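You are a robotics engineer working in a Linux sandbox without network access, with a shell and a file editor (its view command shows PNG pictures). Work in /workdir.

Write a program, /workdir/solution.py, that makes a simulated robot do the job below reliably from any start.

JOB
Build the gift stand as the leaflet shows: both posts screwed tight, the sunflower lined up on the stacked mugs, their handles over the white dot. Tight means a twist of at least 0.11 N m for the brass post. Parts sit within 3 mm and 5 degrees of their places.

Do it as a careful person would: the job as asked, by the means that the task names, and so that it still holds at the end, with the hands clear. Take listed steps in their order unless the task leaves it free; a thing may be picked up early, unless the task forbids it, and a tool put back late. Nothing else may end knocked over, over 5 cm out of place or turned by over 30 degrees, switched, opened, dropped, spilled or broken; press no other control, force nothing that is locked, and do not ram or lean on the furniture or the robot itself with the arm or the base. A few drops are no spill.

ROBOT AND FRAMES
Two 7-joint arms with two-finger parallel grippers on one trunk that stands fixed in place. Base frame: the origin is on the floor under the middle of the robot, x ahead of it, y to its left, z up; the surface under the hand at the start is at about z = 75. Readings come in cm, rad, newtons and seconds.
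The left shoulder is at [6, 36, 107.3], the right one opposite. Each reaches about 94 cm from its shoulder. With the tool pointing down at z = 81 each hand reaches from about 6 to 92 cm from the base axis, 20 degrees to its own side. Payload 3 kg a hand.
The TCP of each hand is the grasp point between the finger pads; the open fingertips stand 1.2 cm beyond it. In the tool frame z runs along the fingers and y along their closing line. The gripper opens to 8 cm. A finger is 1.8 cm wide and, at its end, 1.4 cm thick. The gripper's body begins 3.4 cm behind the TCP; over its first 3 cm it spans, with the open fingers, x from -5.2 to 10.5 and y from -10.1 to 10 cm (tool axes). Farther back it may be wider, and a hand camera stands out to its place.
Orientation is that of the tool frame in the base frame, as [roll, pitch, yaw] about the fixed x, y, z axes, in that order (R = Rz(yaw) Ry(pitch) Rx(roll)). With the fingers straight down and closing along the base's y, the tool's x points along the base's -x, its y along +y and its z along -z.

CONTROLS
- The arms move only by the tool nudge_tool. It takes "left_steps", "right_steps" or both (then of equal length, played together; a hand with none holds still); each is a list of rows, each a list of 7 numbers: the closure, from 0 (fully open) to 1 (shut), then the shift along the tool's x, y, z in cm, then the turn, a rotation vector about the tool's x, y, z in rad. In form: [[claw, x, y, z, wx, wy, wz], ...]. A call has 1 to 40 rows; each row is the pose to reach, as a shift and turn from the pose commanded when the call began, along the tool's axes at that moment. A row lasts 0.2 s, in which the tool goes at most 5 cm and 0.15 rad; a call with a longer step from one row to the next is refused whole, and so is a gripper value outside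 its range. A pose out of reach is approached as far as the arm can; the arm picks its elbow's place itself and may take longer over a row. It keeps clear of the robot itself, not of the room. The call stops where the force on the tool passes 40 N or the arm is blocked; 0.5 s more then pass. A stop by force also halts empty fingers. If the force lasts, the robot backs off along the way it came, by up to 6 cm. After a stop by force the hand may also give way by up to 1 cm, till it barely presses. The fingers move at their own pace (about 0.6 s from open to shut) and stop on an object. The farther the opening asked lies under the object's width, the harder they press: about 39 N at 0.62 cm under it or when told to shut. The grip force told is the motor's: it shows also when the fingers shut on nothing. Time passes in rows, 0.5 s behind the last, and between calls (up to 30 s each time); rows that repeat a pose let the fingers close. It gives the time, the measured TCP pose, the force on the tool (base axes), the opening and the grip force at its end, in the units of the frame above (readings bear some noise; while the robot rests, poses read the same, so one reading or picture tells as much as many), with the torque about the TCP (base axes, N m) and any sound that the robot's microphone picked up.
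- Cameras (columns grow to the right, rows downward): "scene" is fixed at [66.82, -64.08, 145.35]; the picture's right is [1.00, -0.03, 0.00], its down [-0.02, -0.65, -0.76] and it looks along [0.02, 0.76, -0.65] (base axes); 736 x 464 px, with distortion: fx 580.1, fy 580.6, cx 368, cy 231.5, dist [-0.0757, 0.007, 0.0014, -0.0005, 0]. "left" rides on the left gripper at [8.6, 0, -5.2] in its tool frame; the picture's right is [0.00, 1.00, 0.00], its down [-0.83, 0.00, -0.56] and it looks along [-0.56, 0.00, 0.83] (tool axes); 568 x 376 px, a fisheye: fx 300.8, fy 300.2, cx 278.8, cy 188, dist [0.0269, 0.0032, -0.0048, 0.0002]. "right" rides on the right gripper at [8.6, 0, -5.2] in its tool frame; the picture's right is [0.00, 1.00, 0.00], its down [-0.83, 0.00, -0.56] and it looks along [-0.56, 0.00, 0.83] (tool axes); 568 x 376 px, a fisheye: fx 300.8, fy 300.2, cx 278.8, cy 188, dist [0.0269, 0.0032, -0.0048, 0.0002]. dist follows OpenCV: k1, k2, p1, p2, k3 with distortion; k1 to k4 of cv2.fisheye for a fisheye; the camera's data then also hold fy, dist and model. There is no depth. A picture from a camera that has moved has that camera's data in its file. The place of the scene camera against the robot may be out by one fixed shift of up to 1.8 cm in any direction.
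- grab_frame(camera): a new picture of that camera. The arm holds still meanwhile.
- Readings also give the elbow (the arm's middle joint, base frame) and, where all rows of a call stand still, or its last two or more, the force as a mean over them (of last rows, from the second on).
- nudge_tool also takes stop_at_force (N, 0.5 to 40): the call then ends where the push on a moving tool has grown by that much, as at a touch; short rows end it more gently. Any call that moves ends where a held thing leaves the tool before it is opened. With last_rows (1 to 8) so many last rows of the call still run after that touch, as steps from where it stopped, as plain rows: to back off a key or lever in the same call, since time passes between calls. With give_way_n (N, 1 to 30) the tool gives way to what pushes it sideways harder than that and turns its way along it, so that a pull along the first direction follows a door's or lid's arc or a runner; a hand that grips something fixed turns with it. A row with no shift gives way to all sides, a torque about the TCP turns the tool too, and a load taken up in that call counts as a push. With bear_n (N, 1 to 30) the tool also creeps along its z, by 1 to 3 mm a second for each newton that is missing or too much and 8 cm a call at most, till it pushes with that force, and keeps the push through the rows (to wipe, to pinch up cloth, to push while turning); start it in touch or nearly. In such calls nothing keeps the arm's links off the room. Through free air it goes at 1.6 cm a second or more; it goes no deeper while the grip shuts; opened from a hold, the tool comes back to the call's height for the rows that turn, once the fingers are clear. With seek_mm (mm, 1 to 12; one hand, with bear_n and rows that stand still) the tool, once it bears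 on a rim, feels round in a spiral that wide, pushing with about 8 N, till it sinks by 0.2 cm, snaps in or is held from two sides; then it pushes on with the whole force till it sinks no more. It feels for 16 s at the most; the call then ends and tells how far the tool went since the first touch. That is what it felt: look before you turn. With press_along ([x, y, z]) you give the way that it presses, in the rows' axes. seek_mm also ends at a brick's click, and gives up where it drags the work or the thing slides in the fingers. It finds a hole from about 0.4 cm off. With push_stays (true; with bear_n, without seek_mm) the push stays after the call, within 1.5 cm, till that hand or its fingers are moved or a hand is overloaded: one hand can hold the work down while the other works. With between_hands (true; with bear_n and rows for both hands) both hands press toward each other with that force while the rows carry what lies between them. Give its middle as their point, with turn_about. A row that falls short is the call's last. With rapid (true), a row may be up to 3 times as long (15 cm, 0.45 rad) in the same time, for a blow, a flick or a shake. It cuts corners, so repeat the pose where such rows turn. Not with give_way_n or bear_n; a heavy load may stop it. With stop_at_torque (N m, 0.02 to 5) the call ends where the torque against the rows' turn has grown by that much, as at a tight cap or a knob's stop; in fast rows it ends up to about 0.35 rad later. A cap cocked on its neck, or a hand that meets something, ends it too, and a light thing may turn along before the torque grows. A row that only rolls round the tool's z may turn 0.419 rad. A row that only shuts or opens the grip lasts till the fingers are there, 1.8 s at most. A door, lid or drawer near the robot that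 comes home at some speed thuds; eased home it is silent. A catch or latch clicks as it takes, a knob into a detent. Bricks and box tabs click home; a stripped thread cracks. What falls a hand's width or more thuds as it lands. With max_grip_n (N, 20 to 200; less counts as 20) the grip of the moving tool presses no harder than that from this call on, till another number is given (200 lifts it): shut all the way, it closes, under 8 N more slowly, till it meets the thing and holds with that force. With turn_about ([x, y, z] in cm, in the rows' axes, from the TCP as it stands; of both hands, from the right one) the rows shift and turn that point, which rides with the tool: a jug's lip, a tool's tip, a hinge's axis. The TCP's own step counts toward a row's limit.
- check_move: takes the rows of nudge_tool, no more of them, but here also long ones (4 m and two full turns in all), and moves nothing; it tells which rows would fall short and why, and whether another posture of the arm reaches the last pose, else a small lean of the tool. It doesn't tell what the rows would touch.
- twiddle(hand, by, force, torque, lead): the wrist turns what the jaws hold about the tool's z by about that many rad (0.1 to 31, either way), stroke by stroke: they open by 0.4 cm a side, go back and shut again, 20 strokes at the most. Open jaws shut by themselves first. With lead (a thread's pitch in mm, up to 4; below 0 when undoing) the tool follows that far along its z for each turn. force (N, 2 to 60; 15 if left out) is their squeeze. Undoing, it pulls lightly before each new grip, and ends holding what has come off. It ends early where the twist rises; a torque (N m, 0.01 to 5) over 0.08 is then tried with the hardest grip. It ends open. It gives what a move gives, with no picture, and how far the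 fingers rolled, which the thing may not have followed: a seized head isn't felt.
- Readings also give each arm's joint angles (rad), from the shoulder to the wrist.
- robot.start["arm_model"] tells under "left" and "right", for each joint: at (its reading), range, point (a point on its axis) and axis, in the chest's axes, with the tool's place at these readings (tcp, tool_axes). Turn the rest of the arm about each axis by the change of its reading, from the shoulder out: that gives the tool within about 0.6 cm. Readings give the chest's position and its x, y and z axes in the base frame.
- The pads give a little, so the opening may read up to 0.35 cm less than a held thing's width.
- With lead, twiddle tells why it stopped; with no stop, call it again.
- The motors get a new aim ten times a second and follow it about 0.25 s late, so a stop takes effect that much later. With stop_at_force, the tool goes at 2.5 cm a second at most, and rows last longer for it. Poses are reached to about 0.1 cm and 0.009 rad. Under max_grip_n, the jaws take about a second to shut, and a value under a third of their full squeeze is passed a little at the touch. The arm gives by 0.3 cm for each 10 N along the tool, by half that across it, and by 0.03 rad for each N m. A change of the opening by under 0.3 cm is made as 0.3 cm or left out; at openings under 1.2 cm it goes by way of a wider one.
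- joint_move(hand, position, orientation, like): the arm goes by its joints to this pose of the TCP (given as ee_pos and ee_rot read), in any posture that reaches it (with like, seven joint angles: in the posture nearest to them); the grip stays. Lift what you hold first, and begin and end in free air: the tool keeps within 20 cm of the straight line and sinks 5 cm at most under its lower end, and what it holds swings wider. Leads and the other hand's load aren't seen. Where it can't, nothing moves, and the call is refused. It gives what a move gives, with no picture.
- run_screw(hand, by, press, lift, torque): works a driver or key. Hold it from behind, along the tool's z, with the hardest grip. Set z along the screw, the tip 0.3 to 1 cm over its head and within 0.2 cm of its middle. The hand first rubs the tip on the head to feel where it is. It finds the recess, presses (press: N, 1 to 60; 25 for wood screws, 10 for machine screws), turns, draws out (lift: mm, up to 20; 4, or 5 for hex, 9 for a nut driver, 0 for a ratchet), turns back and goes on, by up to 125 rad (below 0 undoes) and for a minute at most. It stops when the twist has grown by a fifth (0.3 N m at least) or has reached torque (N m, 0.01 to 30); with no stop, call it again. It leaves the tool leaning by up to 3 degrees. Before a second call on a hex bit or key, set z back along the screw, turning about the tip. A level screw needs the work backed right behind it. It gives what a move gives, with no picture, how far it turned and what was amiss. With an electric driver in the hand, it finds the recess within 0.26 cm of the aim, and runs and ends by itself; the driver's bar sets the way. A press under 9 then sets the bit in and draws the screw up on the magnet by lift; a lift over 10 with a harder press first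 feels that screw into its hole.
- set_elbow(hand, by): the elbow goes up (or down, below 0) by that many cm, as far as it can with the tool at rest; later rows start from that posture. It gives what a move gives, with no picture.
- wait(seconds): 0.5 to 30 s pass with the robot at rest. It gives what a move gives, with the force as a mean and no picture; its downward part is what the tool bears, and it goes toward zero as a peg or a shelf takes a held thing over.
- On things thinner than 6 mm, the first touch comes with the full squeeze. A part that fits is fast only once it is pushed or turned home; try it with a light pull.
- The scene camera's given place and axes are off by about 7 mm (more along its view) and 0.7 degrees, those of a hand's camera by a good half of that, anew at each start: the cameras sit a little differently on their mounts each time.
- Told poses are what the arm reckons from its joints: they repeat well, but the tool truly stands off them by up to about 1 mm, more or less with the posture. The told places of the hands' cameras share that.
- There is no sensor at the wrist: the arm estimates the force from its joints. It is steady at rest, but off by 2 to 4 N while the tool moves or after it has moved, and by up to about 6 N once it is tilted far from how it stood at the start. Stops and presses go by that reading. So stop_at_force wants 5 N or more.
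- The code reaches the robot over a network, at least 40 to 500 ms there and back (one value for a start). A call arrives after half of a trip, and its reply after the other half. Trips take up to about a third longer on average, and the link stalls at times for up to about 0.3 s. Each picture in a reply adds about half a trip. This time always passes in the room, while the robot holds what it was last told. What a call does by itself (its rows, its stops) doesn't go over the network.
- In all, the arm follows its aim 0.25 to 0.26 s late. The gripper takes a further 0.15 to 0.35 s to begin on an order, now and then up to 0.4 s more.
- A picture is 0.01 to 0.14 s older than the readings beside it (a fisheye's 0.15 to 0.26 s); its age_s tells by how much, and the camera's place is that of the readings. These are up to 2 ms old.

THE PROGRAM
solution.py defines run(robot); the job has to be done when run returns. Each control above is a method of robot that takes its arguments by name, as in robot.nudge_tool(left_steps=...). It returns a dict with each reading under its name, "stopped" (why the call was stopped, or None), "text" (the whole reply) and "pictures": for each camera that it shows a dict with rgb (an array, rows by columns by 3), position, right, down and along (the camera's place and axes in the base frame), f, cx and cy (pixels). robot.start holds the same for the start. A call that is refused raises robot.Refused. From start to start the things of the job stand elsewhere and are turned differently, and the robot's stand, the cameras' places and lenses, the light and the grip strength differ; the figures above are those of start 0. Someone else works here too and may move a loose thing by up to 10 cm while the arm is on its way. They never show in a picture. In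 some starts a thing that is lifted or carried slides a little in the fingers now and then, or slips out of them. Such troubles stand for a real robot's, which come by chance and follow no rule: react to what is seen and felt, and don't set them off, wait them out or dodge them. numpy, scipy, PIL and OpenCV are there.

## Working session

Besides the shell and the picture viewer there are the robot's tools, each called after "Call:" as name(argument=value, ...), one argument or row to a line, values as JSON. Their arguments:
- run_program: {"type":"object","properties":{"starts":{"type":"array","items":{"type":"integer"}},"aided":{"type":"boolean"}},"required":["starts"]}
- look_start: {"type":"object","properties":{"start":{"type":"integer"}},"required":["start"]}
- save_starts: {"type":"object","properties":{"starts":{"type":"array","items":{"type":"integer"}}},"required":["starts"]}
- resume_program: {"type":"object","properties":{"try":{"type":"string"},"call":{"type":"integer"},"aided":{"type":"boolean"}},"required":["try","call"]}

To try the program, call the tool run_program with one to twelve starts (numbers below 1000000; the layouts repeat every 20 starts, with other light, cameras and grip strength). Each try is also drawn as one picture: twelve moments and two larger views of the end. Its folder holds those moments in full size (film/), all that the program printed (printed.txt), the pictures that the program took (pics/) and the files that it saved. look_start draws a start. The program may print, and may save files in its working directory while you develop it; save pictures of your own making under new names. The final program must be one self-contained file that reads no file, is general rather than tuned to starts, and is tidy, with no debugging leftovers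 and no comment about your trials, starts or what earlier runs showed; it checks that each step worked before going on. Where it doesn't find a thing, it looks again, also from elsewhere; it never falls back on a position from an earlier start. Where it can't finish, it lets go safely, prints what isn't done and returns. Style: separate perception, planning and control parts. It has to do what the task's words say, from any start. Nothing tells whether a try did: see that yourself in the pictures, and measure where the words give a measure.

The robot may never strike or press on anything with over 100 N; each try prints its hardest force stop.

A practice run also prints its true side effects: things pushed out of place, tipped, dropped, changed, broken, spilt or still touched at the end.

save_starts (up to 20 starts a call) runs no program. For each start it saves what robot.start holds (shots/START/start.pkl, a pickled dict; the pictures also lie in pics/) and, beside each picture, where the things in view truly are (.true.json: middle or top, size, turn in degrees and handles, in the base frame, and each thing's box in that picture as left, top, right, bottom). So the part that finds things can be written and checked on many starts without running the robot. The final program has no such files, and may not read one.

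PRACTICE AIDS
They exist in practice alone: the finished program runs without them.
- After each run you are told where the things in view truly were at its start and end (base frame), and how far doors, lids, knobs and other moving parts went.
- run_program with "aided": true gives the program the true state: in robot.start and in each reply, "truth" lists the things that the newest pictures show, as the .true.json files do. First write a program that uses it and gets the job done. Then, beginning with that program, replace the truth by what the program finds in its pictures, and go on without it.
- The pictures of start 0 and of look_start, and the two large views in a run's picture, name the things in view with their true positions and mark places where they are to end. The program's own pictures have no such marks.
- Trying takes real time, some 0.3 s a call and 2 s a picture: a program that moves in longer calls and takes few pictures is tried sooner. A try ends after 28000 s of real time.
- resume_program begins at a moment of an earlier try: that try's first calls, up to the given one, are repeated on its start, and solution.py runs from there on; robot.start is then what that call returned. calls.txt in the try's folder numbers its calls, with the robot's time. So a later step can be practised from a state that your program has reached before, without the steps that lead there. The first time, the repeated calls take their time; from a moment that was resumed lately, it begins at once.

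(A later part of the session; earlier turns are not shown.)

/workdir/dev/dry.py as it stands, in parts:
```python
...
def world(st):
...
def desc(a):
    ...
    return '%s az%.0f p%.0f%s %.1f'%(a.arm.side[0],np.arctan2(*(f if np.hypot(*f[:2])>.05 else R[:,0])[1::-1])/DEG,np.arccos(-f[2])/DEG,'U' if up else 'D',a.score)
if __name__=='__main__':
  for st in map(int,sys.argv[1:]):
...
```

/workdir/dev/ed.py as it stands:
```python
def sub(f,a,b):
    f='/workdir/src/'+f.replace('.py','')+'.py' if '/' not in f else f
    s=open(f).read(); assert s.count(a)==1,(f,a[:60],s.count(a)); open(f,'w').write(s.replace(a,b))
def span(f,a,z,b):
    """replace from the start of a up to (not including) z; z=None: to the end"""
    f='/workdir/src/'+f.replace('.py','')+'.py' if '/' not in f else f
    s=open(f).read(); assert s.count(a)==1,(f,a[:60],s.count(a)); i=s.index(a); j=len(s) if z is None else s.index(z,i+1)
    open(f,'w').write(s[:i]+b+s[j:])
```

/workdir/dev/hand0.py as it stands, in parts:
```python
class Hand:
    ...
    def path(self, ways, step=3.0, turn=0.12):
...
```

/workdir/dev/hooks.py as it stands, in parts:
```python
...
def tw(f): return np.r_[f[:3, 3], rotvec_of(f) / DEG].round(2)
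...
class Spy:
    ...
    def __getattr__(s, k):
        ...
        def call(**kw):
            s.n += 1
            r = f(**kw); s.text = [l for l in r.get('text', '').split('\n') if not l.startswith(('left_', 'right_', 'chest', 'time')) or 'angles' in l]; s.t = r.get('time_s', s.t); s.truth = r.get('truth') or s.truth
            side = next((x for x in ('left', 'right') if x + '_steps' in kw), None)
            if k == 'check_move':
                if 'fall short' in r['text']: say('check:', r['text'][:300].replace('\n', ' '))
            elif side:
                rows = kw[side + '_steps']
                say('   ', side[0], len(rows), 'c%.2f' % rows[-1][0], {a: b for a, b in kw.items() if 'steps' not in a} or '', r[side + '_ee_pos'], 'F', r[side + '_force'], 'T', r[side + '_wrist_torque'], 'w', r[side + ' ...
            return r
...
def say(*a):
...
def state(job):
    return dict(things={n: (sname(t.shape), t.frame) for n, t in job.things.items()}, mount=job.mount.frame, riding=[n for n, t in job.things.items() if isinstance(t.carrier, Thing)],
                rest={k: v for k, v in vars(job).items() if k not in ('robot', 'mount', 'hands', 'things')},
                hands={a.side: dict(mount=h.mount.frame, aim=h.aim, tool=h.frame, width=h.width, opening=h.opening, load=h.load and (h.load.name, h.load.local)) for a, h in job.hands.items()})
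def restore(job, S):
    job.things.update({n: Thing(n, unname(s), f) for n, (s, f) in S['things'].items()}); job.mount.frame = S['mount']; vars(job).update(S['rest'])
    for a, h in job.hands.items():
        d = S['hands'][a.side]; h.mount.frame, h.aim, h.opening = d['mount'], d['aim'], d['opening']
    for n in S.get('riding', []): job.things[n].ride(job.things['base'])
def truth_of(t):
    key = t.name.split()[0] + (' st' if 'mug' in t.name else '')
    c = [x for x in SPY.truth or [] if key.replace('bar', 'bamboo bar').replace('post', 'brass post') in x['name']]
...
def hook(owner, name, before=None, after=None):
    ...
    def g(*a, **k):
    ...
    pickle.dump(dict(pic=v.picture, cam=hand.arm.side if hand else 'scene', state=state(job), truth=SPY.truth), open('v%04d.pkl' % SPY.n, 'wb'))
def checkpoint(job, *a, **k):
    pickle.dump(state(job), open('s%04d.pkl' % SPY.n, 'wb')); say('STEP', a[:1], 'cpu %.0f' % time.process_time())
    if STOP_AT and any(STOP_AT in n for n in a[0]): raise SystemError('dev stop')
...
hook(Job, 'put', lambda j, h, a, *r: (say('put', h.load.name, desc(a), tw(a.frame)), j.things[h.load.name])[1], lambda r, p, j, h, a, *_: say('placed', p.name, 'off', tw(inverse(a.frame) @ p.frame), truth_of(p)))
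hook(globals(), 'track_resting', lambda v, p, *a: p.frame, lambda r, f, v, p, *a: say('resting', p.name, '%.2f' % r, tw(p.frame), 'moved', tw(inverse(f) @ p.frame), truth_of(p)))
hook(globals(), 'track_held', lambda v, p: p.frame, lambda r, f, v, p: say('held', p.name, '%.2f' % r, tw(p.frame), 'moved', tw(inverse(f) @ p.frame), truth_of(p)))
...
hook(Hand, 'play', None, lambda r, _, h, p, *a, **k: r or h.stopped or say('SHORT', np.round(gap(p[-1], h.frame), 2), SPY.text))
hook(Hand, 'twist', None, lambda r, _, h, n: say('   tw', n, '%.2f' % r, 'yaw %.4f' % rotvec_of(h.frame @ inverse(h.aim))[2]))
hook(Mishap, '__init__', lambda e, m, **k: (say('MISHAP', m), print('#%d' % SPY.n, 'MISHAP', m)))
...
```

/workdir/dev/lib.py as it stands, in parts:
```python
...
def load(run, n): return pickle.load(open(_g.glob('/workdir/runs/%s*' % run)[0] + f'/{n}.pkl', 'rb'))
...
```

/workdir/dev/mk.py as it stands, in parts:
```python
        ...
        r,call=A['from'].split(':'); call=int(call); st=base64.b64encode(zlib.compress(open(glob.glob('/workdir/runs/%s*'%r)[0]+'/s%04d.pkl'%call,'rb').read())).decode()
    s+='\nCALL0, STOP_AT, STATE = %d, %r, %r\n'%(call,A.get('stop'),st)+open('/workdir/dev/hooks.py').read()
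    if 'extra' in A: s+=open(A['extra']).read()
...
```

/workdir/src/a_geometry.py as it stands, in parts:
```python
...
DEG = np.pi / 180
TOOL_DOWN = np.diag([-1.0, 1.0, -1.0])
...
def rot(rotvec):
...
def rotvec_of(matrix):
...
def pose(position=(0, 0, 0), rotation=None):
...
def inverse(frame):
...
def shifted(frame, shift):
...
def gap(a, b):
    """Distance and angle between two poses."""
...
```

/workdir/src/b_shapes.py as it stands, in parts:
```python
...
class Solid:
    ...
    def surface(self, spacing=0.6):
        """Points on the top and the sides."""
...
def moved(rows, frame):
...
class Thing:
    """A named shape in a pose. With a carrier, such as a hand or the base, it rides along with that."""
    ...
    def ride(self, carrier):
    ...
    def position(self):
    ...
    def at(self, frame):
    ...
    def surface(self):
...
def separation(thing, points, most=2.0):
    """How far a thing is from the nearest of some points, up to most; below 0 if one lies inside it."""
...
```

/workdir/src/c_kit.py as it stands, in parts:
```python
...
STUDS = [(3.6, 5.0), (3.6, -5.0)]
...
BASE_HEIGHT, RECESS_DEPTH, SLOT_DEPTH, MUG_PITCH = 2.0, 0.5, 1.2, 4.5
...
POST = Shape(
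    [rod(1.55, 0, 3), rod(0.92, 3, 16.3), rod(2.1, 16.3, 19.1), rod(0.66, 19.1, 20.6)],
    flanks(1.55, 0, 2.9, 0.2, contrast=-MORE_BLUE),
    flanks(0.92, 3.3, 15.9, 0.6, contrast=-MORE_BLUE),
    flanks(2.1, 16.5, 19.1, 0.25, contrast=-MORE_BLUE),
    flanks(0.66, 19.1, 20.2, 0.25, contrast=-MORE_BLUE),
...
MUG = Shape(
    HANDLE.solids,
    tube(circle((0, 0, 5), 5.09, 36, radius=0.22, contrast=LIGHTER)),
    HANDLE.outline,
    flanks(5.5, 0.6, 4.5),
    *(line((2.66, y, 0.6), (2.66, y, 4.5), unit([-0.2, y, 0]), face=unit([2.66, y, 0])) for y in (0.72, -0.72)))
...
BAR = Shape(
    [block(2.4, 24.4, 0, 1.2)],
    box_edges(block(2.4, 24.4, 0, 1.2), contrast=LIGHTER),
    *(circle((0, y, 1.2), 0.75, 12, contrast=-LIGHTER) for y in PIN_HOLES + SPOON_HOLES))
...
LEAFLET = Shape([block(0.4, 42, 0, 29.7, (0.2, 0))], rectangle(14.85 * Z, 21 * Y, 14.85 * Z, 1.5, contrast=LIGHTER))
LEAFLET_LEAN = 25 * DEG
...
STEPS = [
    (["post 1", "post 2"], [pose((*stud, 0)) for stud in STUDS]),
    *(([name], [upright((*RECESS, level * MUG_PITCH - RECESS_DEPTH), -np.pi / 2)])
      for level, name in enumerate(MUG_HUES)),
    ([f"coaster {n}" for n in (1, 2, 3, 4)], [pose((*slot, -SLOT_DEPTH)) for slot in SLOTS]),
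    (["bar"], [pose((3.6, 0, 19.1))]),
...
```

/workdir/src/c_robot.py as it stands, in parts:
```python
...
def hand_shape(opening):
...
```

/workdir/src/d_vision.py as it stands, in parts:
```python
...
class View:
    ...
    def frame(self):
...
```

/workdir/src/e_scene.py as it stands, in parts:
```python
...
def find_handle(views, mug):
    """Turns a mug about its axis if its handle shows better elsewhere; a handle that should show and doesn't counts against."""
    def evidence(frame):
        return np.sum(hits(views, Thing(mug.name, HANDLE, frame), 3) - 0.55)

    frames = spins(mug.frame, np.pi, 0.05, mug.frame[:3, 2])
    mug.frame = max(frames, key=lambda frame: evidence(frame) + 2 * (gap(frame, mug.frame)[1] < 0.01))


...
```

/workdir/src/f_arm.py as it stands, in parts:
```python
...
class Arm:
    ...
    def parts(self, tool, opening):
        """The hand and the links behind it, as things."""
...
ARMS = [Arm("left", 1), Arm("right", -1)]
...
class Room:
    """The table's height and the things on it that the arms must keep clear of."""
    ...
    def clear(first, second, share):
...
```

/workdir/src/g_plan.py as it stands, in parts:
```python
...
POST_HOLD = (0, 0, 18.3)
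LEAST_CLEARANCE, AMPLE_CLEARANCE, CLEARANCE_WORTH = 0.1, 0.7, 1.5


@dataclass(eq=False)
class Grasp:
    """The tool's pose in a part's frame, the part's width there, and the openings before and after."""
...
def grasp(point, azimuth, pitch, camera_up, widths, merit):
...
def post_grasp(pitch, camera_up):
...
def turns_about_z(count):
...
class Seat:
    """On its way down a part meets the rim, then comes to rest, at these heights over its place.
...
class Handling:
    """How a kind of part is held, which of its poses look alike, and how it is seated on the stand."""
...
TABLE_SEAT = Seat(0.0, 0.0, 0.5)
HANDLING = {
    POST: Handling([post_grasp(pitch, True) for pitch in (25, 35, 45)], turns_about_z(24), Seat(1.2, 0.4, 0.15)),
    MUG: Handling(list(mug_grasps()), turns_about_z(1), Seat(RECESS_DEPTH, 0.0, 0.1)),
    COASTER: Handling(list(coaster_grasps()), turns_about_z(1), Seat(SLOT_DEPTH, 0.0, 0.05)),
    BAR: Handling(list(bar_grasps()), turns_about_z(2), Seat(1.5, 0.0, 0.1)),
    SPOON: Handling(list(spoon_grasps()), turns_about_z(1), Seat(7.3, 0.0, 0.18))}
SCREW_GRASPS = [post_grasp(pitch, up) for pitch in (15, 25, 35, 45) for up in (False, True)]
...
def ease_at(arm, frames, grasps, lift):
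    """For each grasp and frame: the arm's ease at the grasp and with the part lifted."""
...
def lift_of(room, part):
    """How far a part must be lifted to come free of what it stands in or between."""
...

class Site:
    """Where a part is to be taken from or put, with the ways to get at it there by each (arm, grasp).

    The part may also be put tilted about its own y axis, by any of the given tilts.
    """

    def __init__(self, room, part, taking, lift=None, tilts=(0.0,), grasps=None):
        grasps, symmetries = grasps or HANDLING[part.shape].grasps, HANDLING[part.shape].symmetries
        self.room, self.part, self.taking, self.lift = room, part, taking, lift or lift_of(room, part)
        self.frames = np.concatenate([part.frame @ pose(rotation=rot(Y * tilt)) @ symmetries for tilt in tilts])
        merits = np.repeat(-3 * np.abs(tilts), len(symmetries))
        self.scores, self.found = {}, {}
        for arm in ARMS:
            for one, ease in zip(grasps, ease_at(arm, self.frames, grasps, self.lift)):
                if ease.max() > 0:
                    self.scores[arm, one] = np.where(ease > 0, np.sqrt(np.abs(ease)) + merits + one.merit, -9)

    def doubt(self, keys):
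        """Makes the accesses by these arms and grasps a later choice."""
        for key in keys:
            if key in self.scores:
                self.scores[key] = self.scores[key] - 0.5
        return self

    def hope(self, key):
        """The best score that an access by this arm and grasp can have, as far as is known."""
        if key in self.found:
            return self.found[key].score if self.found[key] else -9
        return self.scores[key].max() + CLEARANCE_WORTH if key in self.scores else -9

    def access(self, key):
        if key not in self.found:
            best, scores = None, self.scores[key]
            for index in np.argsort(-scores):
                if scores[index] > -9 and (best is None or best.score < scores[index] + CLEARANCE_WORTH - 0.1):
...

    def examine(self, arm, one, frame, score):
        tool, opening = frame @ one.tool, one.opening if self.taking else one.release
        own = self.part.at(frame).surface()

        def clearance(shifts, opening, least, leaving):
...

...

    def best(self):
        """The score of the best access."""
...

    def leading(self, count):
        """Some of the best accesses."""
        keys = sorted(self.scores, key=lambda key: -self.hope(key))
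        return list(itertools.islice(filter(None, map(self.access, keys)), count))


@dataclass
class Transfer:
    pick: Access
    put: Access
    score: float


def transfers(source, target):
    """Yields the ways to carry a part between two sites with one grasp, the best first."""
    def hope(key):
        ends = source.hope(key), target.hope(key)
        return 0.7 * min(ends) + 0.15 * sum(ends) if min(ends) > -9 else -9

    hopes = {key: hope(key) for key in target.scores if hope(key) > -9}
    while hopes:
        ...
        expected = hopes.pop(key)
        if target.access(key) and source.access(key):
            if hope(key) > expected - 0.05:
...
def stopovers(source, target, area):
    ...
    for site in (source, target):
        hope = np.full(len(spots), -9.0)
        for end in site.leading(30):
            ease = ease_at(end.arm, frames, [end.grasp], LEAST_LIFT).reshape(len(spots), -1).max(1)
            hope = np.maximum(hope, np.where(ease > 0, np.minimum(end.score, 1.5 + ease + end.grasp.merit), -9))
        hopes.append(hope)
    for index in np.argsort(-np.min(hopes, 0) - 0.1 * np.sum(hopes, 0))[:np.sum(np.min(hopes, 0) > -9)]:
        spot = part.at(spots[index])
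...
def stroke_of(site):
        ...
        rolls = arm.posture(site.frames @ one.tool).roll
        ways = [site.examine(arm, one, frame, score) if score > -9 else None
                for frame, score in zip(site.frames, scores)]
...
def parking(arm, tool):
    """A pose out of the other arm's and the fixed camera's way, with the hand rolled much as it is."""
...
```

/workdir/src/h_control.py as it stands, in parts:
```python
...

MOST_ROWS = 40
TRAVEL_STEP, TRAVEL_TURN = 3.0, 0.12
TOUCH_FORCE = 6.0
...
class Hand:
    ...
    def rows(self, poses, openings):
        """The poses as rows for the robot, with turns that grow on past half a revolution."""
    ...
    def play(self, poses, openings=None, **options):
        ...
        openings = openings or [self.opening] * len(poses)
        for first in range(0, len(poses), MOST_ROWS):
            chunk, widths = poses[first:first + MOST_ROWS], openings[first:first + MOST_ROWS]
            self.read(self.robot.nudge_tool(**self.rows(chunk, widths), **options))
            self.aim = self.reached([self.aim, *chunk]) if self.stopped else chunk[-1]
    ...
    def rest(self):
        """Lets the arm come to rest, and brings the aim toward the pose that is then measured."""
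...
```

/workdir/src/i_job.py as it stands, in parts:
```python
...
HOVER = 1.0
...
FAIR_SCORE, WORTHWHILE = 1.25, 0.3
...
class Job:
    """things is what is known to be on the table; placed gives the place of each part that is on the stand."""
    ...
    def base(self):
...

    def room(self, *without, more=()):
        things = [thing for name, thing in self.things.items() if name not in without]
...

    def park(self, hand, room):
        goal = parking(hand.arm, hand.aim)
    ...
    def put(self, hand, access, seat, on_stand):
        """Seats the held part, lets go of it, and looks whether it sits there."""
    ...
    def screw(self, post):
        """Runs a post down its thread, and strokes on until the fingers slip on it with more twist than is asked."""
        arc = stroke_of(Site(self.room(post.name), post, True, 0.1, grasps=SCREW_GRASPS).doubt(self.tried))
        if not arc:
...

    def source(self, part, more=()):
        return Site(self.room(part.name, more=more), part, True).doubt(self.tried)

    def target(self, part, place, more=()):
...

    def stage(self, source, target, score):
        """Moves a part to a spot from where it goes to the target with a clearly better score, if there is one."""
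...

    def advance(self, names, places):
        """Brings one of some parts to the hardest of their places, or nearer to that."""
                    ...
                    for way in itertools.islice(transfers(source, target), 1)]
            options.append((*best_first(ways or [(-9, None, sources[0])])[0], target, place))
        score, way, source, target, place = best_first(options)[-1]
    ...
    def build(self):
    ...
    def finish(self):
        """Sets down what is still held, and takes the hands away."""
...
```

```bash
cd /workdir && cat > /tmp/e3.py <<'E'
import sys; sys.path.insert(0,'/workdir/dev')
from ed import *
sub('e_scene','''    """Turns a mug about its axis if its handle shows better elsewhere; a handle that should show and doesn't counts against."""''','''    """Turns a mug about its axis if its handle shows better elsewhere; one that should show and doesn't counts less."""''')
H='/workdir/dev/hooks.py'
sub(H,"rest={k: v for k, v in vars(job).items() if k not in ('robot', 'mount', 'hands', 'things')},","rest={k: v for k, v in vars(job).items() if k not in ('robot', 'mount', 'hands', 'things', 'tried', 'loose_post')}, loose=job.loose_post and job.loose_post.name,")
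sub(H,"    for n in S.get('riding', []): job.things[n].ride(job.things['base'])\n","""    for n in S.get('riding', []): job.things[n].ride(job.things['base'])
    job.placed = {n: next(q for _, qs in STEPS for q in qs if np.allclose(p, q)) for n, p in job.placed.items()}; job.loose_post = job.things.get(S.get('loose'))
""")
span(H,'def checkpoint(','hook(globals(), \'track_resting\'','''def checkpoint(job, step):
    pickle.dump(state(job), open('s%04d.pkl' % SPY.n, 'wb')); say('STEP', STEPS[step][0][0], 'cpu %.0f' % time.process_time())
    if STOP_AT and STOP_AT in STEPS[step][0][0]: raise SystemError('dev stop')
hook(Job, 'look', None, save_view)
hook(Job, 'work_on', checkpoint)
hook(Job, 'approach', lambda j, p, a: say('approach', p.name, desc(a)))
hook(Job, 'put', lambda j, h, a, *r: say('put', h.load.name, desc(a), tw(a.frame), 'w', h.width))
hook(Job, 'draw_out', lambda j, b: say('draw_out'))
hook(Hand, 'lower', None, lambda r, _, h, g, s: say('lower', r, 'dz %.2f' % (h.frame[2, 3] - g[2, 3]), 'F', h.force))
hook(globals(), 'track_released', None, lambda r, _, v, p, e: say('released', p.name, '%.2f' % r, 'off', np.r_[p.centre - p.at(e).centre, tw(inverse(e) @ p.frame)[3:]].round(2), truth_of(p)))
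hook(globals(), 'find_kit', lambda v, t: set(t), lambda r, had, v, t: had != {'base'} and say('found', [(n, tw(t[n].frame)) for n in t if n not in had]))
''')
sub(H,"hook(Hand, 'twist', None, lambda r, _, h, n: say('   tw', n, '%.2f' % r, 'yaw %.4f' % rotvec_of(h.frame @ inverse(h.aim))[2]))",
"""TW = []
hook(Hand, 'twist', None, lambda r, _, h: TW.append(r))
hook(Hand, 'tighten', lambda *a: TW.clear(), lambda r, _, h, p, g: say('tighten', r, len(p), np.subtract(TW[::2], TW[1::2])))""")
E
./py /tmp/e3.py && cat > dev/fake.py <<'E'
# fake.py layouts... : job logic + planning against an ideal robot
from dry import *
import types
G=globals(); import lib
class Fake:
    class Refused(Exception): pass
    def __init__(s):
        s.p={a.side:parking(a,pose((50,30*a.sign,108),rot(Z*0)@TOOL_DOWN)) for a in ARMS}; s.w={'left':8.,'right':8.}; s.t=0; s.start=s.reply(); s.low=9
    def reply(s):
        r={'stopped':None,'text':''}
        for k,p in s.p.items(): r.update({k+'_ee_pos':p[:3,3],k+'_ee_rot':Rotation.from_matrix(p[:3,:3]).as_euler('xyz'),k+'_force':[0,0,0],k+'_wrist_torque':[0,0,.3*(s.w[k]<2.5)],k+'_grip_width':s.w[k]})
        return r
    def nudge_tool(s,**kw):
        k='left' if 'left_steps' in kw else 'right'; rows=np.array(kw[k+'_steps']); assert len(rows)<=40
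        d=np.diff(np.vstack([np.zeros(7),rows]),axis=0); assert np.linalg.norm(d[:,1:4],axis=1).max()<=5 and np.linalg.norm(d[:,4:],axis=1).max()<=.15,(np.linalg.norm(d[:,4:],axis=1).max())
        s.p[k]=s.p[k]@pose(rows[-1,1:4],rot(rows[-1,4:])); s.t+=.2*len(rows)+1
        s.w[k]=8*(1-rows[-1,0]) if rows[-1,0]<1 else (s.job.tried[-1][1].width-.1 if s.job.tried else 0)
        return s.reply()
    def wait(s,seconds): s.t+=seconds+.4; return s.reply()
    def check_move(s,**kw): s.t+=.4; return s.reply()
def trial(st,W=None):
    R=Fake(); job=R.job=Job(R); job.things.update(W or world(st)); out=[]; t0=time.time()
    job.area=cv2.convexHull(np.float32(job.room().points[:,:2]))[:,0]
    job.things['leaflet']=Thing('leaflet',LEAFLET,pose((99,job.base.position[1],75),rot(Y*LEAFLET_LEAN)))
    job.look=lambda hand=None: hand and hand.rest()
    def rel(v,p,e): p.frame=e; return 1
    lib.track_stand=lib.track_resting=lib.track_held=lambda *a:1; lib.track_released=rel
    carry,screw,draw=job.carry,job.screw,job.draw_out
    def c(p,w,seat):
        if seat is TABLE_SEAT or w.score<1.3 or '-v' in sys.argv: out.append('%s%s[%s > %s]'%(p.name,' STAGE@%s'%tw(w.put.frame)[[0,1,5]].round() if seat is TABLE_SEAT else '',desc(w.pick),desc(w.put)))
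        carry(p,w,seat)
    def d(b):
        p=b.position.copy(); r=draw(b); out.append('DRAG %s %s'%(r,(b.position-p).round(1))); return r
    job.carry,job.draw_out=c,d
    job.recover=lambda m: out.append('MISHAP '+str(m))
    try: job.build(); job.finish()
    except Mishap as m: out.append('FAIL '+str(m))
    print(st,'cpu',round(time.time()-t0),'sim',round(R.t),'; '.join(out).replace(' mug',''),flush=True)
if __name__=='__main__':
    for st in sys.argv[1:]:
        if st[0]!='-': trial(int(st))
E
(./py dev/fake.py 0 1 2 3 4 5 6 7 8 9 > /tmp/f1.txt 2>&1 &) ; timeout 570 ./py dev/fake.py 15 16 10 11 12 13 14 17 18 19 > /tmp/f2.txt 2>&1; cat /tmp/f1.txt /tmp/f2.txt | cut -c1-600
```

```text
Traceback (most recent call last):
  File "/workdir/dev/fake.py", line 41, in <module>
    if st[0]!='-': trial(int(st))
                   ~~~~~^^^^^^^^^
  File "/workdir/dev/fake.py", line 36, in trial
    try: job.build(); job.finish()
         ~~~~~~~~~^^
  File "/workdir/src/i_job.py", line 287, in build
    self.work_on(step)
    ~~~~~~~~~~~~^^^^^^
  File "/workdir/src/i_job.py", line 269, in work_on
    self.advance([name for name in names if name not in self.placed],
    ~~~~~~~~~~~~^^^^^^^^^^^^^^^^^^^^^^^^^^^^^^^^^^^^^^^^^^^^^^^^^^^^^
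  File "/workdir/src/i_job.py", line 252, in advance
    self.carry(part, way, HANDLING[part.shape].seat)
    ~~~~~~~~~~^^^^^^^^^^^^^^^^^^^^^^^^^^^^^^^^^^^^^^
  File "/workdir/dev/fake.py", line 31, in c
    carry(p,w,seat)
    ~~~~~^^^^^^^^^^
  File "/workdir/src/i_job.py", line 169, in carry
    self.put(hand, way.put, seat, seat is not TABLE_SEAT)
    ~~~~~~~~^^^^^^^^^^^^^^^^^^^^^^^^^^^^^^^^^^^^^^^^^^^^^
  File "/workdir/src/i_job.py", line 135, in put
    hand.travel(tool(hover), self.room(part.name))
    ~~~~~~~~~~~^^^^^^^^^^^^^^^^^^^^^^^^^^^^^^^^^^^
  File "/workdir/src/h_control.py", line 190, in travel
    if not self.play(path):
           ~~~~~~~~~^^^^^^
  File "/workdir/src/h_control.py", line 54, in play
    self.read(self.robot.nudge_tool(**self.rows(chunk, widths), **options))
              ~~~~~~~~~~~~~~~~~~~~~^^^^^^^^^^^^^^^^^^^^^^^^^^^^^^^^^^^^^^^
  File "/workdir/dev/fake.py", line 15, in nudge_tool
    d=np.diff(np.vstack([np.zeros(7),rows]),axis=0); assert np.linalg.norm(d[:,1:4],axis=1).max()<=5 and np.linalg.norm(d[:,4:],axis=1).max()<=.15,(np.linalg.norm(d[:,4:],axis=1).max())
                                                            ^^^^^^^^^^^^^^^^^^^^^^^^^^^^^^^^^^^^^^^^^^^^^^^^^^^^^^^^^^^^^^^^^^^^^^^^^^^^^^^^^^^^^^
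AssertionError: 0.19870842737236125
Traceback (most recent call last):
  File "/workdir/dev/fake.py", line 41, in <module>
    if st[0]!='-': trial(int(st))
                   ~~~~~^^^^^^^^^
  File "/workdir/dev/fake.py", line 36, in trial
    try: job.build(); job.finish()
         ~~~~~~~~~^^
  File "/workdir/src/i_job.py", line 287, in build
    self.work_on(step)
    ~~~~~~~~~~~~^^^^^^
  File "/workdir/src/i_job.py", line 269, in work_on
    self.advance([name for name in names if name not in self.placed],
    ~~~~~~~~~~~~^^^^^^^^^^^^^^^^^^^^^^^^^^^^^^^^^^^^^^^^^^^^^^^^^^^^^
  File "/workdir/src/i_job.py", line 246, in advance
    if score < FAIR_SCORE and part.shape in (MUG, BAR) and self.stage(source, target, score):
                                                           ~~~~~~~~~~^^^^^^^^^^^^^^^^^^^^^^^
  File "/workdir/src/i_job.py", line 221, in stage
    self.carry(source.part, way, TABLE_SEAT)
    ~~~~~~~~~~^^^^^^^^^^^^^^^^^^^^^^^^^^^^^^
  File "/workdir/dev/fake.py", line 31, in c
    carry(p,w,seat)
    ~~~~~^^^^^^^^^^
  File "/workdir/src/i_job.py", line 169, in carry
    self.put(hand, way.put, seat, seat is not TABLE_SEAT)
    ~~~~~~~~^^^^^^^^^^^^^^^^^^^^^^^^^^^^^^^^^^^^^^^^^^^^^
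  File "/workdir/src/i_job.py", line 135, in put
    hand.travel(tool(hover), self.room(part.name))
    ~~~~~~~~~~~^^^^^^^^^^^^^^^^^^^^^^^^^^^^^^^^^^^
  File "/workdir/src/h_control.py", line 190, in travel
    if not self.play(path):
           ~~~~~~~~~^^^^^^
  File "/workdir/src/h_control.py", line 54, in play
    self.read(self.robot.nudge_tool(**self.rows(chunk, widths), **options))
              ~~~~~~~~~~~~~~~~~~~~~^^^^^^^^^^^^^^^^^^^^^^^^^^^^^^^^^^^^^^^
  File "/workdir/dev/fake.py", line 15, in nudge_tool
    d=np.diff(np.vstack([np.zeros(7),rows]),axis=0); assert np.linalg.norm(d[:,1:4],axis=1).max()<=5 and np.linalg.norm(d[:,4:],axis=1).max()<=.15,(np.linalg.norm(d[:,4:],axis=1).max())
                                                            ^^^^^^^^^^^^^^^^^^^^^^^^^^^^^^^^^^^^^^^^^^^^^^^^^^^^^^^^^^^^^^^^^^^^^^^^^^^^^^^^^^^^^^
AssertionError: 0.1595791698026094
```

```bash
cd /workdir && head -c 600 runs/022_start2/calls.txt; echo; grep -c . runs/022_start2/calls.txt; grep -il "refus" runs/*/printed.txt runs/*/calls.txt | head
```

```text
1 0.2 s check_move
2 2.9 s nudge_tool
3 3.2 s check_move
4 6.5 s nudge_tool
5 6.6 s grab_frame
6 12.2 s check_move
7 16.3 s nudge_tool
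8 17.7 s wait
9 17.9 s grab_frame
10 18.2 s check_move
11 22.5 s nudge_tool
12 24.0 s wait
13 24.1 s grab_frame
14 24.5 s check_move
15 29.4 s nudge_tool
16 30.8 s wait
17 31.0 s grab_frame
18 31.4 s check_move
19 33.9 s nudge_tool
20 35.3 s wait
21 35.5 s grab_frame
22 36.1 s check_move
23 39.8 s nudge_tool
24 40.1 s check_move
25 43.6 s nudge_tool
26 45.0 s wait
27 45.2 s grab_frame
28 45.5 s check_move
29 49.2 s nudge_tool
30 50.6 s wait
31 50.8 s grab_frame
293
runs/017_start0/printed.txt
```

```bash
cd /workdir && grep -i "refus" runs/017_start0/printed.txt | cut -c1-400; grep -n "rotvec_of(step)" -B3 -A6 runs/017_start0/solution.py | sed -n 12,40p
```

```text
Refused: row 1 steps farther than a row can; nothing moved
1198-        """The poses as rows for the robot, with turns that grow on past half a revolution."""
1199-        rows, turn = [], np.zeros(3)
1200-        for step in inverse(self.aim) @ np.array(poses):
1201:            short = rotvec_of(step)
1202-            turn = min(short, short - 2 * np.pi * unit(short), key=lambda other: np.linalg.norm(other - turn))
1203-            rows.append([1 - self.opening / FULL_OPENING, *step[:3, 3].tolist(), *turn.tolist()])
1204-        return {f"{self.arm.side}_steps": rows}
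1205-
1206-    def play(self, poses, **options):
1207-        """Goes through the poses; tells whether the last one was reached without a stop."""
```

```bash
cd /workdir && cat > /tmp/e4.py <<'E'
import sys; sys.path.insert(0,'/workdir/dev')
from ed import *
sub('h_control','''        for first in range(0, len(poses), MOST_ROWS):
            chunk, widths = poses[first:first + MOST_ROWS], openings[first:first + MOST_ROWS]
''','''        while poses:
            chunk = list(itertools.takewhile(lambda tool: gap(self.aim, tool)[1] < WIDEST_TURN, poses[:MOST_ROWS]))
            poses, widths, openings = poses[len(chunk):], openings[:len(chunk)], openings[len(chunk):]
''')
sub('h_control','MOST_ROWS = 40\n','MOST_ROWS, WIDEST_TURN = 40, 2.0\n')
E
./py /tmp/e4.py; (./py dev/fake.py 0 1 2 3 4 5 6 7 8 9 > /tmp/f1.txt 2>&1 &) ; timeout 570 ./py dev/fake.py 15 16 10 11 12 13 14 17 18 19 > /tmp/f2.txt 2>&1; cat /tmp/f1.txt /tmp/f2.txt | grep -v '^    ' | cut -c1-600
```

```text
0 cpu 96 sim 925 blue STAGE@[ 86.  25. -75.][l az35 p30U 2.4 > l az-65 p30U 2.4]
15 cpu 381 sim 933 blue STAGE@[71. 23. 90.][l az7 p42U 2.1 > l az-60 p42U 2.4]; DRAG True [-2. -0.  0.]
16 cpu 181 sim 1012 blue STAGE@[73. 21. 15.][l az-12 p45U 1.0 > l az-85 p45U 1.8]; bar STAGE@[ 68.  16. 120.][r az172 p15U 1.5 > r az30 p15U 2.4]
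```

```bash
cd /workdir && cat /tmp/f1.txt | cut -c1-400; pkill -f fake.py; cat py; cat > /tmp/p.py <<'E'
from dry import *
import cProfile,pstats
W=world(1); B=W['base'].frame
for i,p in enumerate(STUDS): W['post %d'%(i+1)].frame=B@pose((*p,0))
room=Room(75,[t for k,t in W.items() if k!='bar'])
print(len(room.points), len(HANDLING[BAR].grasps), len(HANDLING[MUG].grasps))
pr=cProfile.Profile(); pr.enable(); t=time.time(); s=Site(room,W['bar'],True); print(s.best(), len(s.found), time.time()-t); pr.disable()
pstats.Stats(pr).sort_stats('cumtime').print_stats(16)
E
./py /tmp/p.py | cut -c1-150 | grep -v '^$'
```

```text
0 cpu 96 sim 925 blue STAGE@[ 86.  25. -75.][l az35 p30U 2.4 > l az-65 p30U 2.4]
#!/bin/bash
cd /workdir; PYTHONPATH=$PYTHONPATH:/workdir/dev:/workdir OMP_NUM_THREADS=1 OPENBLAS_NUM_THREADS=1 exec python3 "$@"
8680 630 304
-9 1142 23.243813037872314
         11416404 function calls (11414470 primitive calls) in 23.218 seconds
   Ordered by: cumulative time
   List reduced from 141 to 16 due to restriction <16>
   ncalls  tottime  percall  cumtime  percall filename:lineno(function)
        1    0.012    0.012   23.192   23.192 /workdir/src/g_plan.py:192(best)
     1142    0.101    0.000   13.606    0.012 /workdir/src/g_plan.py:159(access)
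     1384    0.141    0.000   13.442    0.010 /workdir/src/g_plan.py:169(examine)
     2768    0.059    0.000   13.105    0.005 /workdir/src/g_plan.py:173(clearance)
     1143    0.903    0.001    9.574    0.008 {built-in method builtins.max}
     1384    0.033    0.000    9.304    0.007 /workdir/src/f_arm.py:101(clearance)
     1384    0.034    0.000    9.244    0.007 /workdir/src/f_arm.py:95(margins)
  1305307    2.736    0.000    8.671    0.000 /workdir/src/g_plan.py:153(hope)
     5543    2.128    0.000    7.622    0.001 /workdir/src/b_shapes.py:200(separation)
9553/7619    0.060    0.000    6.785    0.001 {built-in method builtins.min}
     5536    0.081    0.000    6.563    0.001 /workdir/src/f_arm.py:99(<genexpr>)
     2768    0.091    0.000    4.914    0.002 /workdir/src/f_arm.py:53(parts)
     3325    4.436    0.001    4.573    0.001 /workdir/src/b_shapes.py:145(distance)
   670576    0.624    0.000    3.439    0.000 {method 'max' of 'numpy.ndarray' objects}
   774237    3.001    0.000    3.001    0.000 {method 'reduce' of 'numpy.ufunc' objects}
```

```bash
cd /workdir && cat > /tmp/e5.py <<'E'
import sys; sys.path.insert(0,'/workdir/dev')
from ed import *
span('g_plan','class Site:','    def examine(','''class Site:
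    """Where a part is to be taken from or put, with the ways to get at it there by each key (arm, grasp).

    The part may also be put tilted about its own y axis, by any of the given tilts. A key counts less for each
    time that it is among the doubted ones. hopes gives the best score that a key can have, as far as is known.
    """

    def __init__(self, room, part, taking, lift=None, tilts=(0.0,), grasps=None, doubted=()):
        grasps, symmetries = grasps or HANDLING[part.shape].grasps, HANDLING[part.shape].symmetries
        self.room, self.part, self.taking, self.lift = room, part, taking, lift or lift_of(room, part)
        self.frames = np.concatenate([part.frame @ pose(rotation=rot(Y * tilt)) @ symmetries for tilt in tilts])
        merits = np.repeat(-3 * np.abs(tilts), len(symmetries))
        self.scores, self.found = {}, {}
        for arm in ARMS:
            for one, ease in zip(grasps, ease_at(arm, self.frames, grasps, self.lift)):
                if ease.max() > 0:
                    merit = merits + one.merit - 0.5 * doubted.count((arm, one))
                    self.scores[arm, one] = np.where(ease > 0, np.sqrt(np.abs(ease)) + merit, HOPELESS)
        self.hopes = {key: scores.max() + CLEARANCE_WORTH for key, scores in self.scores.items()}

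    def access(self, key):
        if key not in self.found:
            best, scores = None, self.scores[key]
            for index in np.argsort(-scores):
                if scores[index] > HOPELESS and (best is None or best.score < scores[index] + CLEARANCE_WORTH - 0.1):
                    new = self.examine(*key, self.frames[index], scores[index])
                    best = new if new and (best is None or new.score > best.score) else best
            self.found[key], self.hopes[key] = best, best.score if best else HOPELESS
        return self.found[key]

''')
sub('g_plan','''        own = self.part.at(frame).surface()
''','''        if separation(Thing("hand", hand_shape(opening), tool), self.room.points, LEAST_CLEARANCE) < LEAST_CLEARANCE:
            return None
        own = self.part.at(frame).surface()
''')
span('g_plan','    def best(self):','@dataclass\nclass Transfer','''    def leading(self, count):
        """Some of the best accesses."""
        keys = sorted(self.hopes, key=self.hopes.get, reverse=True)
        return list(itertools.islice(filter(None, map(self.access, keys)), count))

    def best(self):
        """The score of the best access."""
        while self.hopes and (key := max(self.hopes, key=self.hopes.get)) not in self.found:
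            self.access(key)
        return max(self.hopes.values(), default=HOPELESS)


''')
sub('g_plan','''        ends = source.hope(key), target.hope(key)
        return 0.7 * min(ends) + 0.15 * sum(ends) if min(ends) > -9 else -9

    hopes = {key: hope(key) for key in target.scores if hope(key) > -9}''','''        ends = source.hopes.get(key, HOPELESS), target.hopes[key]
        return 0.7 * min(ends) + 0.15 * sum(ends) if min(ends) > HOPELESS else HOPELESS

    hopes = {key: hope(key) for key in target.hopes if hope(key) > HOPELESS}''')
sub('g_plan','if target.access(key) and source.access(key):','if source.access(key) and target.access(key):')
sub('g_plan','LEAST_CLEARANCE, AMPLE_CLEARANCE, CLEARANCE_WORTH = 0.1, 0.7, 1.5\n','LEAST_CLEARANCE, AMPLE_CLEARANCE, CLEARANCE_WORTH = 0.1, 0.7, 1.5\nHOPELESS = -9.0\n')
sub('g_plan','''        hope = np.full(len(spots), -9.0)''','''        hope = np.full(len(spots), HOPELESS)''')
sub('g_plan','''            hope = np.maximum(hope, np.where(ease > 0, np.minimum(end.score, 1.5 + ease + end.grasp.merit), -9))''','''            score = np.minimum(end.score, CLEARANCE_WORTH + ease + end.grasp.merit)
            hope = np.maximum(hope, np.where(ease > 0, score, HOPELESS))''')
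sub('g_plan','np.sum(np.min(hopes, 0) > -9)]','np.sum(np.min(hopes, 0) > HOPELESS)]')
sub('g_plan','if score > -9 else None','if score > HOPELESS else None')
sub('i_job','grasps=SCREW_GRASPS).doubt(self.tried))','grasps=SCREW_GRASPS, doubted=self.tried))')
sub('i_job','part, True).doubt(self.tried)','part, True, doubted=self.tried)')
sub('i_job','[(-9, None, sources[0])]','[(HOPELESS, None, sources[0])]')
E
./py /tmp/e5.py; ./py /tmp/p.py | head -3; (timeout 500 ./py dev/fake.py 1 2 3 4 5 6 7 8 9 > /tmp/f1.txt 2>&1 &) ; timeout 500 ./py dev/fake.py 15 10 11 12 13 14 17 18 19 > /tmp/f2.txt 2>&1; cat /tmp/f1.txt /tmp/f2.txt | grep -v '^    ' | cut -c1-600
```

```text
8680 630 304
-9.0 1142 6.70456600189209
         2712263 function calls in 6.698 seconds
1 cpu 199 sim 937 blue STAGE@[64. 14. 90.][l az-50 p42U 2.4 > l az-70 p42U 2.4]; DRAG True [-7.   0.1  0. ]
2 cpu 63 sim 905 blue STAGE@[63. 13. 15.][l az-58 p30U 1.7 > l az-125 p30U 2.4]
3 cpu 59 sim 885 teal[l az-98 p20D 1.2 > l az-30 p20D 1.6]
4 cpu 61 sim 911 blue STAGE@[63. 11. 90.][l az-57 p42U 2.4 > l az-50 p42U 2.1]
5 cpu 70 sim 934 teal STAGE@[ 62.   9. 180.][r az-36 p15U 2.3 > r az130 p15U 2.3]
15 cpu 185 sim 933 blue STAGE@[71. 23. 90.][l az7 p42U 2.1 > l az-60 p42U 2.4]; DRAG True [-2. -0.  0.]
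10 cpu 81 sim 936 bar STAGE@[ 69.  17. 120.][r az-171 p15U 1.2 > r az30 p15U 2.4]
11 cpu 5 sim 185 MISHAP no grasp brings the post 2 to its place; MISHAP no grasp brings the post 2 to its place; MISHAP no grasp brings the post 2 to its place; MISHAP no grasp brings the post 2 to its place; MISHAP no grasp brings the post 2 to its place; MISHAP no grasp brings the post 2 to its place; FAIL no grasp brings the post 2 to its place
12 cpu 71 sim 919 bar STAGE@[ 64.  17. 150.][l az92 p0D 2.3 > l az60 p0U 2.3]
```

```bash
cd /workdir && pkill -f fake.py; cat > /tmp/p.py <<'E'
from dry import *
for st in (11,1,0):
  W=world(st); B=W['base'].frame; W['leaflet']=Thing('leaflet',LEAFLET,pose((99,B[1,3],75),rot(Y*LEAFLET_LEAN)))
  gs=[post_grasp(p,True) for p in (25,35,45,55,65)]
  for n in ('post 1','post 2'):
    room=Room(75,[t for k,t in W.items() if k!=n])
    s=Site(room,W[n],True,grasps=gs); print(st,n,s.lift,[desc(a) for a in s.leading(20)])
  for p in STUDS:
    s=Site(room,W[n].at(B@pose((*p,0))),False,2.2,grasps=gs); print(st,p,[desc(a) for a in s.leading(20)])
E
./py /tmp/p.py
```

```text
11 post 1 5.0 ['r az0 p25U 2.3', 'r az-15 p35U 2.2', 'l az0 p35U 2.2', 'r az90 p45U 2.1', 'l az0 p45U 2.0', 'l az-30 p25U 2.0', 'l az15 p55U 2.0', 'r az75 p55U 2.0', 'l az15 p65U 1.9', 'r az75 p65U 1.9']
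11 post 2 5.0 ['r az30 p35U 1.8', 'r az75 p55U 1.3', 'r az75 p65U 1.5', 'r az30 p25U 1.9']
11 (3.6, 5.0) ['l az0 p25U 2.3', 'l az45 p35U 2.2', 'l az45 p45U 2.1', 'l az45 p55U 2.0', 'l az45 p65U 1.9']
11 (3.6, -5.0) ['l az0 p25U 2.3', 'l az15 p35U 2.2', 'l az30 p45U 2.1', 'l az30 p55U 2.0', 'l az15 p65U 1.9', 'r az15 p45U 1.8', 'r az0 p55U 1.6', 'r az60 p65U 1.5', 'r az30 p35U 1.3']
1 post 1 5.0 ['r az90 p25U 2.3', 'r az90 p35U 2.2', 'r az75 p45U 2.1', 'r az75 p55U 2.0', 'l az-30 p35U 1.9', 'r az75 p65U 1.9', 'l az-15 p45U 1.9', 'l az-60 p55U 1.9', 'l az0 p65U 1.8']
1 post 2 5.0 ['r az30 p25U 1.9', 'r az-30 p35U 2.0', 'r az75 p45U 1.3', 'r az75 p55U 1.6', 'r az75 p65U 1.7']
1 (3.6, 5.0) ['l az0 p25U 2.3', 'l az15 p35U 2.2', 'l az45 p45U 2.1', 'l az45 p55U 2.0', 'l az45 p65U 1.9', 'r az30 p55U 1.2']
1 (3.6, -5.0) ['l az-15 p25U 2.3', 'l az15 p35U 2.2', 'r az30 p35U 2.2', 'l az15 p45U 2.1', 'r az0 p45U 2.0', 'l az15 p55U 2.0', 'r az60 p55U 2.0', 'l az15 p65U 1.9', 'r az60 p65U 1.9']
0 post 1 5.0 ['r az90 p25U 2.3', 'r az90 p35U 2.2', 'r az75 p45U 2.1', 'r az75 p55U 2.0', 'r az75 p65U 1.9', 'l az-30 p45U 1.4', 'l az-30 p55U 1.4']
0 post 2 5.0 ['r az-30 p25U 2.0', 'r az-30 p35U 2.2', 'r az75 p45U 1.5', 'r az75 p55U 1.7', 'r az75 p65U 1.8']
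0 (3.6, 5.0) ['l az0 p25U 2.3', 'l az15 p35U 2.2', 'l az30 p45U 2.1', 'l az30 p55U 2.0', 'l az15 p65U 1.9', 'r az15 p45U 1.8', 'r az0 p55U 1.6', 'r az60 p65U 1.5', 'r az30 p35U 1.3']
0 (3.6, -5.0) ['r az0 p35U 2.2', 'r az30 p25U 2.2', 'l az-15 p35U 2.2', 'r az-15 p45U 2.1', 'l az15 p55U 2.0', 'r az60 p55U 2.0', 'l az0 p45U 2.0', 'l az15 p65U 1.9', 'r az60 p65U 1.9', 'l az-30 p25U 1.8']
```

```bash
cd /workdir && cat > /tmp/e6.py <<'E'
import sys; sys.path.insert(0,'/workdir/dev')
from ed import *
span('i_job','    def room(self','    def park(','''    def room(self, without=None, moved=()):
        """The room without one named thing, and with some parts as if they were moved."""
        things = {**self.things, **{part.name: part for part in moved}}
        return Room(self.base.position[2] - BASE_HEIGHT, [things[name] for name in things if name != without])

''')
span('i_job','    def source(self','    def stage(','''    def source(self, part, moved=()):
        return Site(self.room(part.name, moved), part, True, doubted=self.tried)

    def target(self, part, place, moved=()):
        tilts = np.array((0, -3, -6) if part.shape is BAR else (0,)) * DEG
        hover = HANDLING[part.shape].seat.rim + HOVER
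        return Site(self.room(part.name, moved), part.at(self.base.frame @ place), False, hover, tilts)

    def moves(self, parts, places, moved=()):
        """For each of the places, the best move of each of some like parts to it."""
        sources = [self.source(part, moved) for part in parts]
        targets = [self.target(parts[0], place, moved) for place in places]
        return [[Move(source, target, place, next(transfers(source, target), None)) for source in sources]
                for target, place in zip(targets, places)]

    def next_move(self, parts, places):
        """The best move to the hardest place or, of the last two, the first of the best pair of moves."""
        def pair_score(move):
            part = move.source.part
            last = self.moves([other for other in parts if other is not part],
                              [place for place in places if place is not move.place],
                              [part.at(self.base.frame @ move.place)])[0][0]
            return joint_score(move.score, last.score), move.score

        table = self.moves(parts, places)
        if len(parts) == 2:
            return max(itertools.chain(*table), key=lambda move: (move.way is not None, *pair_score(move)))
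        return min((max(row, key=lambda move: move.score) for row in table), key=lambda move: move.score)

''')
span('i_job','    def advance(self','        if score < FAIR_SCORE and part.shape in (MUG, BAR) and self.stage','''    def advance(self, move):
        """Brings a part to its place or, where it is hard to get there, nearer to that."""
        part = move.source.part
''')
sub('i_job','''        if score < FAIR_SCORE and part.shape in (MUG, BAR) and self.stage(source, target, score):
            return
        if not way:''','''        if move.score < FAIR_SCORE and part.shape in (MUG, BAR) and self.stage(move.source, move.target, move.score):
            return
        if not move.way:''')
sub('i_job','''        self.carry(part, way, HANDLING[part.shape].seat)
        part.ride(self.base)
        self.placed[part.name] = place
        if part.shape is POST:
            self.loose_post, part.local = part, shifted(place, HANDLING[POST].seat.rest * Z)''','''        self.carry(part, move.way, HANDLING[part.shape].seat)
        part.ride(self.base)
        self.placed[part.name] = move.place
        if part.shape is POST:
            self.loose_post, part.local = part, shifted(move.place, HANDLING[POST].seat.rest * Z)''')
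sub('i_job','''        self.advance([name for name in names if name not in self.placed],
                     [place for place in places if not any(place is other for other in taken)])''','''        self.advance(self.next_move([self.things[name] for name in names if name not in self.placed],
                                    [place for place in places if not any(place is other for other in taken)]))''')
sub('g_plan','''def transfers(source, target):
    """Yields the ways to carry a part between two sites with one grasp, the best first."""
    def hope(key):
        ends = source.hopes.get(key, HOPELESS), target.hopes[key]
        return 0.7 * min(ends) + 0.15 * sum(ends) if min(ends) > HOPELESS else HOPELESS
''','''@dataclass
class Move:
    """A part's move to a place on the stand, with the best way to make it if there is any."""
    source: Site
    target: Site
    place: np.ndarray
    way: Transfer

    @property
    def score(self):
        return self.way.score if self.way else HOPELESS


def joint_score(*scores):
    return 0.7 * min(scores) + 0.15 * sum(scores) if min(scores) > HOPELESS else HOPELESS


def transfers(source, target):
    """Yields the ways to carry a part between two sites with one grasp, the best first."""
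    def hope(key):
        return joint_score(source.hopes.get(key, HOPELESS), target.hopes[key])
''')
sub('g_plan','''    POST: Handling([post_grasp(pitch, True) for pitch in (25, 35, 45)], turns_about_z(24), Seat(1.2, 0.4, 0.15)),''','''    POST: Handling([post_grasp(pitch, True) for pitch in range(25, 46, 5)], turns_about_z(24), Seat(1.2, 0.4, 0.15)),''')
E
./py /tmp/e6.py; sed -i 's/if seat is TABLE_SEAT or w.score<1.3/if seat is TABLE_SEAT or w.score<1.6/' dev/fake.py; (timeout 560 ./py dev/fake.py 7 6 8 9 0 3 > /tmp/f1.txt 2>&1 &) ; timeout 560 ./py dev/fake.py 11 13 14 17 18 19 > /tmp/f2.txt 2>&1; cat /tmp/f1.txt /tmp/f2.txt | grep -v '^    ' | cut -c1-600
```

```text
7 cpu 63 sim 905 blue STAGE@[82. 32. 90.][l az7 p30U 2.3 > l az-60 p30U 2.4]; coaster 3[r az90 p30D 1.5 > r az90 p30D 1.7]; spoon 2[l az0 p35D 1.8 > l az0 p35D 1.5]
6 cpu 188 sim 463 MISHAP no grasp brings the blue to its place; MISHAP no grasp brings the blue to its place; MISHAP no grasp brings the blue to its place; MISHAP no grasp brings the blue to its place; MISHAP no grasp brings the blue to its place; MISHAP no grasp brings the blue to its place; FAIL no grasp brings the blue to its place
8 cpu 45 sim 863 spoon 2[l az0 p35D 1.9 > l az0 p35D 1.4]
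9 cpu 55 sim 930 blue STAGE@[ 64.   8. 120.][l az6 p42U 2.0 > l az-80 p42U 2.4]; spoon 4[r az0 p25D 1.8 > r az0 p25D 1.4]
0 cpu 64 sim 924 blue STAGE@[ 86.  25. -75.][l az35 p30U 2.4 > l az-65 p30U 2.4]; spoon 4[r az0 p25D 1.8 > r az0 p25D 1.4]
3 cpu 54 sim 884 teal[l az-98 p20D 1.2 > l az-30 p20D 1.6]; spoon 4[r az0 p25D 1.8 > r az0 p25D 1.4]
11 cpu 83 sim 917 blue[l az-38 p52U 1.4 > l az50 p52U 1.7]; bar STAGE@[ 67.  29. 150.][l az-93 p30U 2.3 > l az60 p30U 2.3]; coaster 3[r az90 p30D 1.5 > r az90 p30D 1.7]; spoon 2[l az0 p35D 1.8 > l az0 p35D 1.5]
13 cpu 303 sim 1067 teal[l az-138 p0D 0.9 > l az90 p0D 1.9]; blue STAGE@[61. 13. 60.][l az-27 p60U 1.6 > l az0 p60U 1.9]; MISHAP the left arm has no clear way; blue STAGE@[61. 13. 60.][l az-27 p52U 1.5 > l az0 p52U 1.8]; MISHAP the left arm has no clear way; blue STAGE@[61. 13. 60.][l az-27 p45U 1.6 > l az-0 p45U 1.6]; MISHAP the left arm has no clear way; blue STAGE@[61. 13. 60.][l az-27 p52U 1.6 > l az0 p52U 1.5]; MISHAP the left arm has no clear way; blue STAGE@[61. 13. 60.][l az-47 p45U 1.5 > l az-20 p45U 1.3]; MISHAP the left arm has no clear way; blue STAGE@[61. 13. 90.][l az-57 p60U 1.2
14 cpu 66 sim 994 teal STAGE@[  61.   14. -165.][r az-59 p15U 2.3 > r az145 p15U 2.3]; blue STAGE@[ 86.  29. -15.][l az-10 p30U 2.2 > l az-65 p30U 2.4]; spoon 2[l az0 p35D 1.9 > l az0 p35D 1.4]
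17 cpu 50 sim 889 spoon 4[r az0 p25D 1.8 > r az0 p25D 1.4]
18 cpu 47 sim 887 teal[l az32 p20D 1.8 > l az30 p20D 1.5]; spoon 4[r az0 p25D 1.8 > r az0 p25D 1.4]
```

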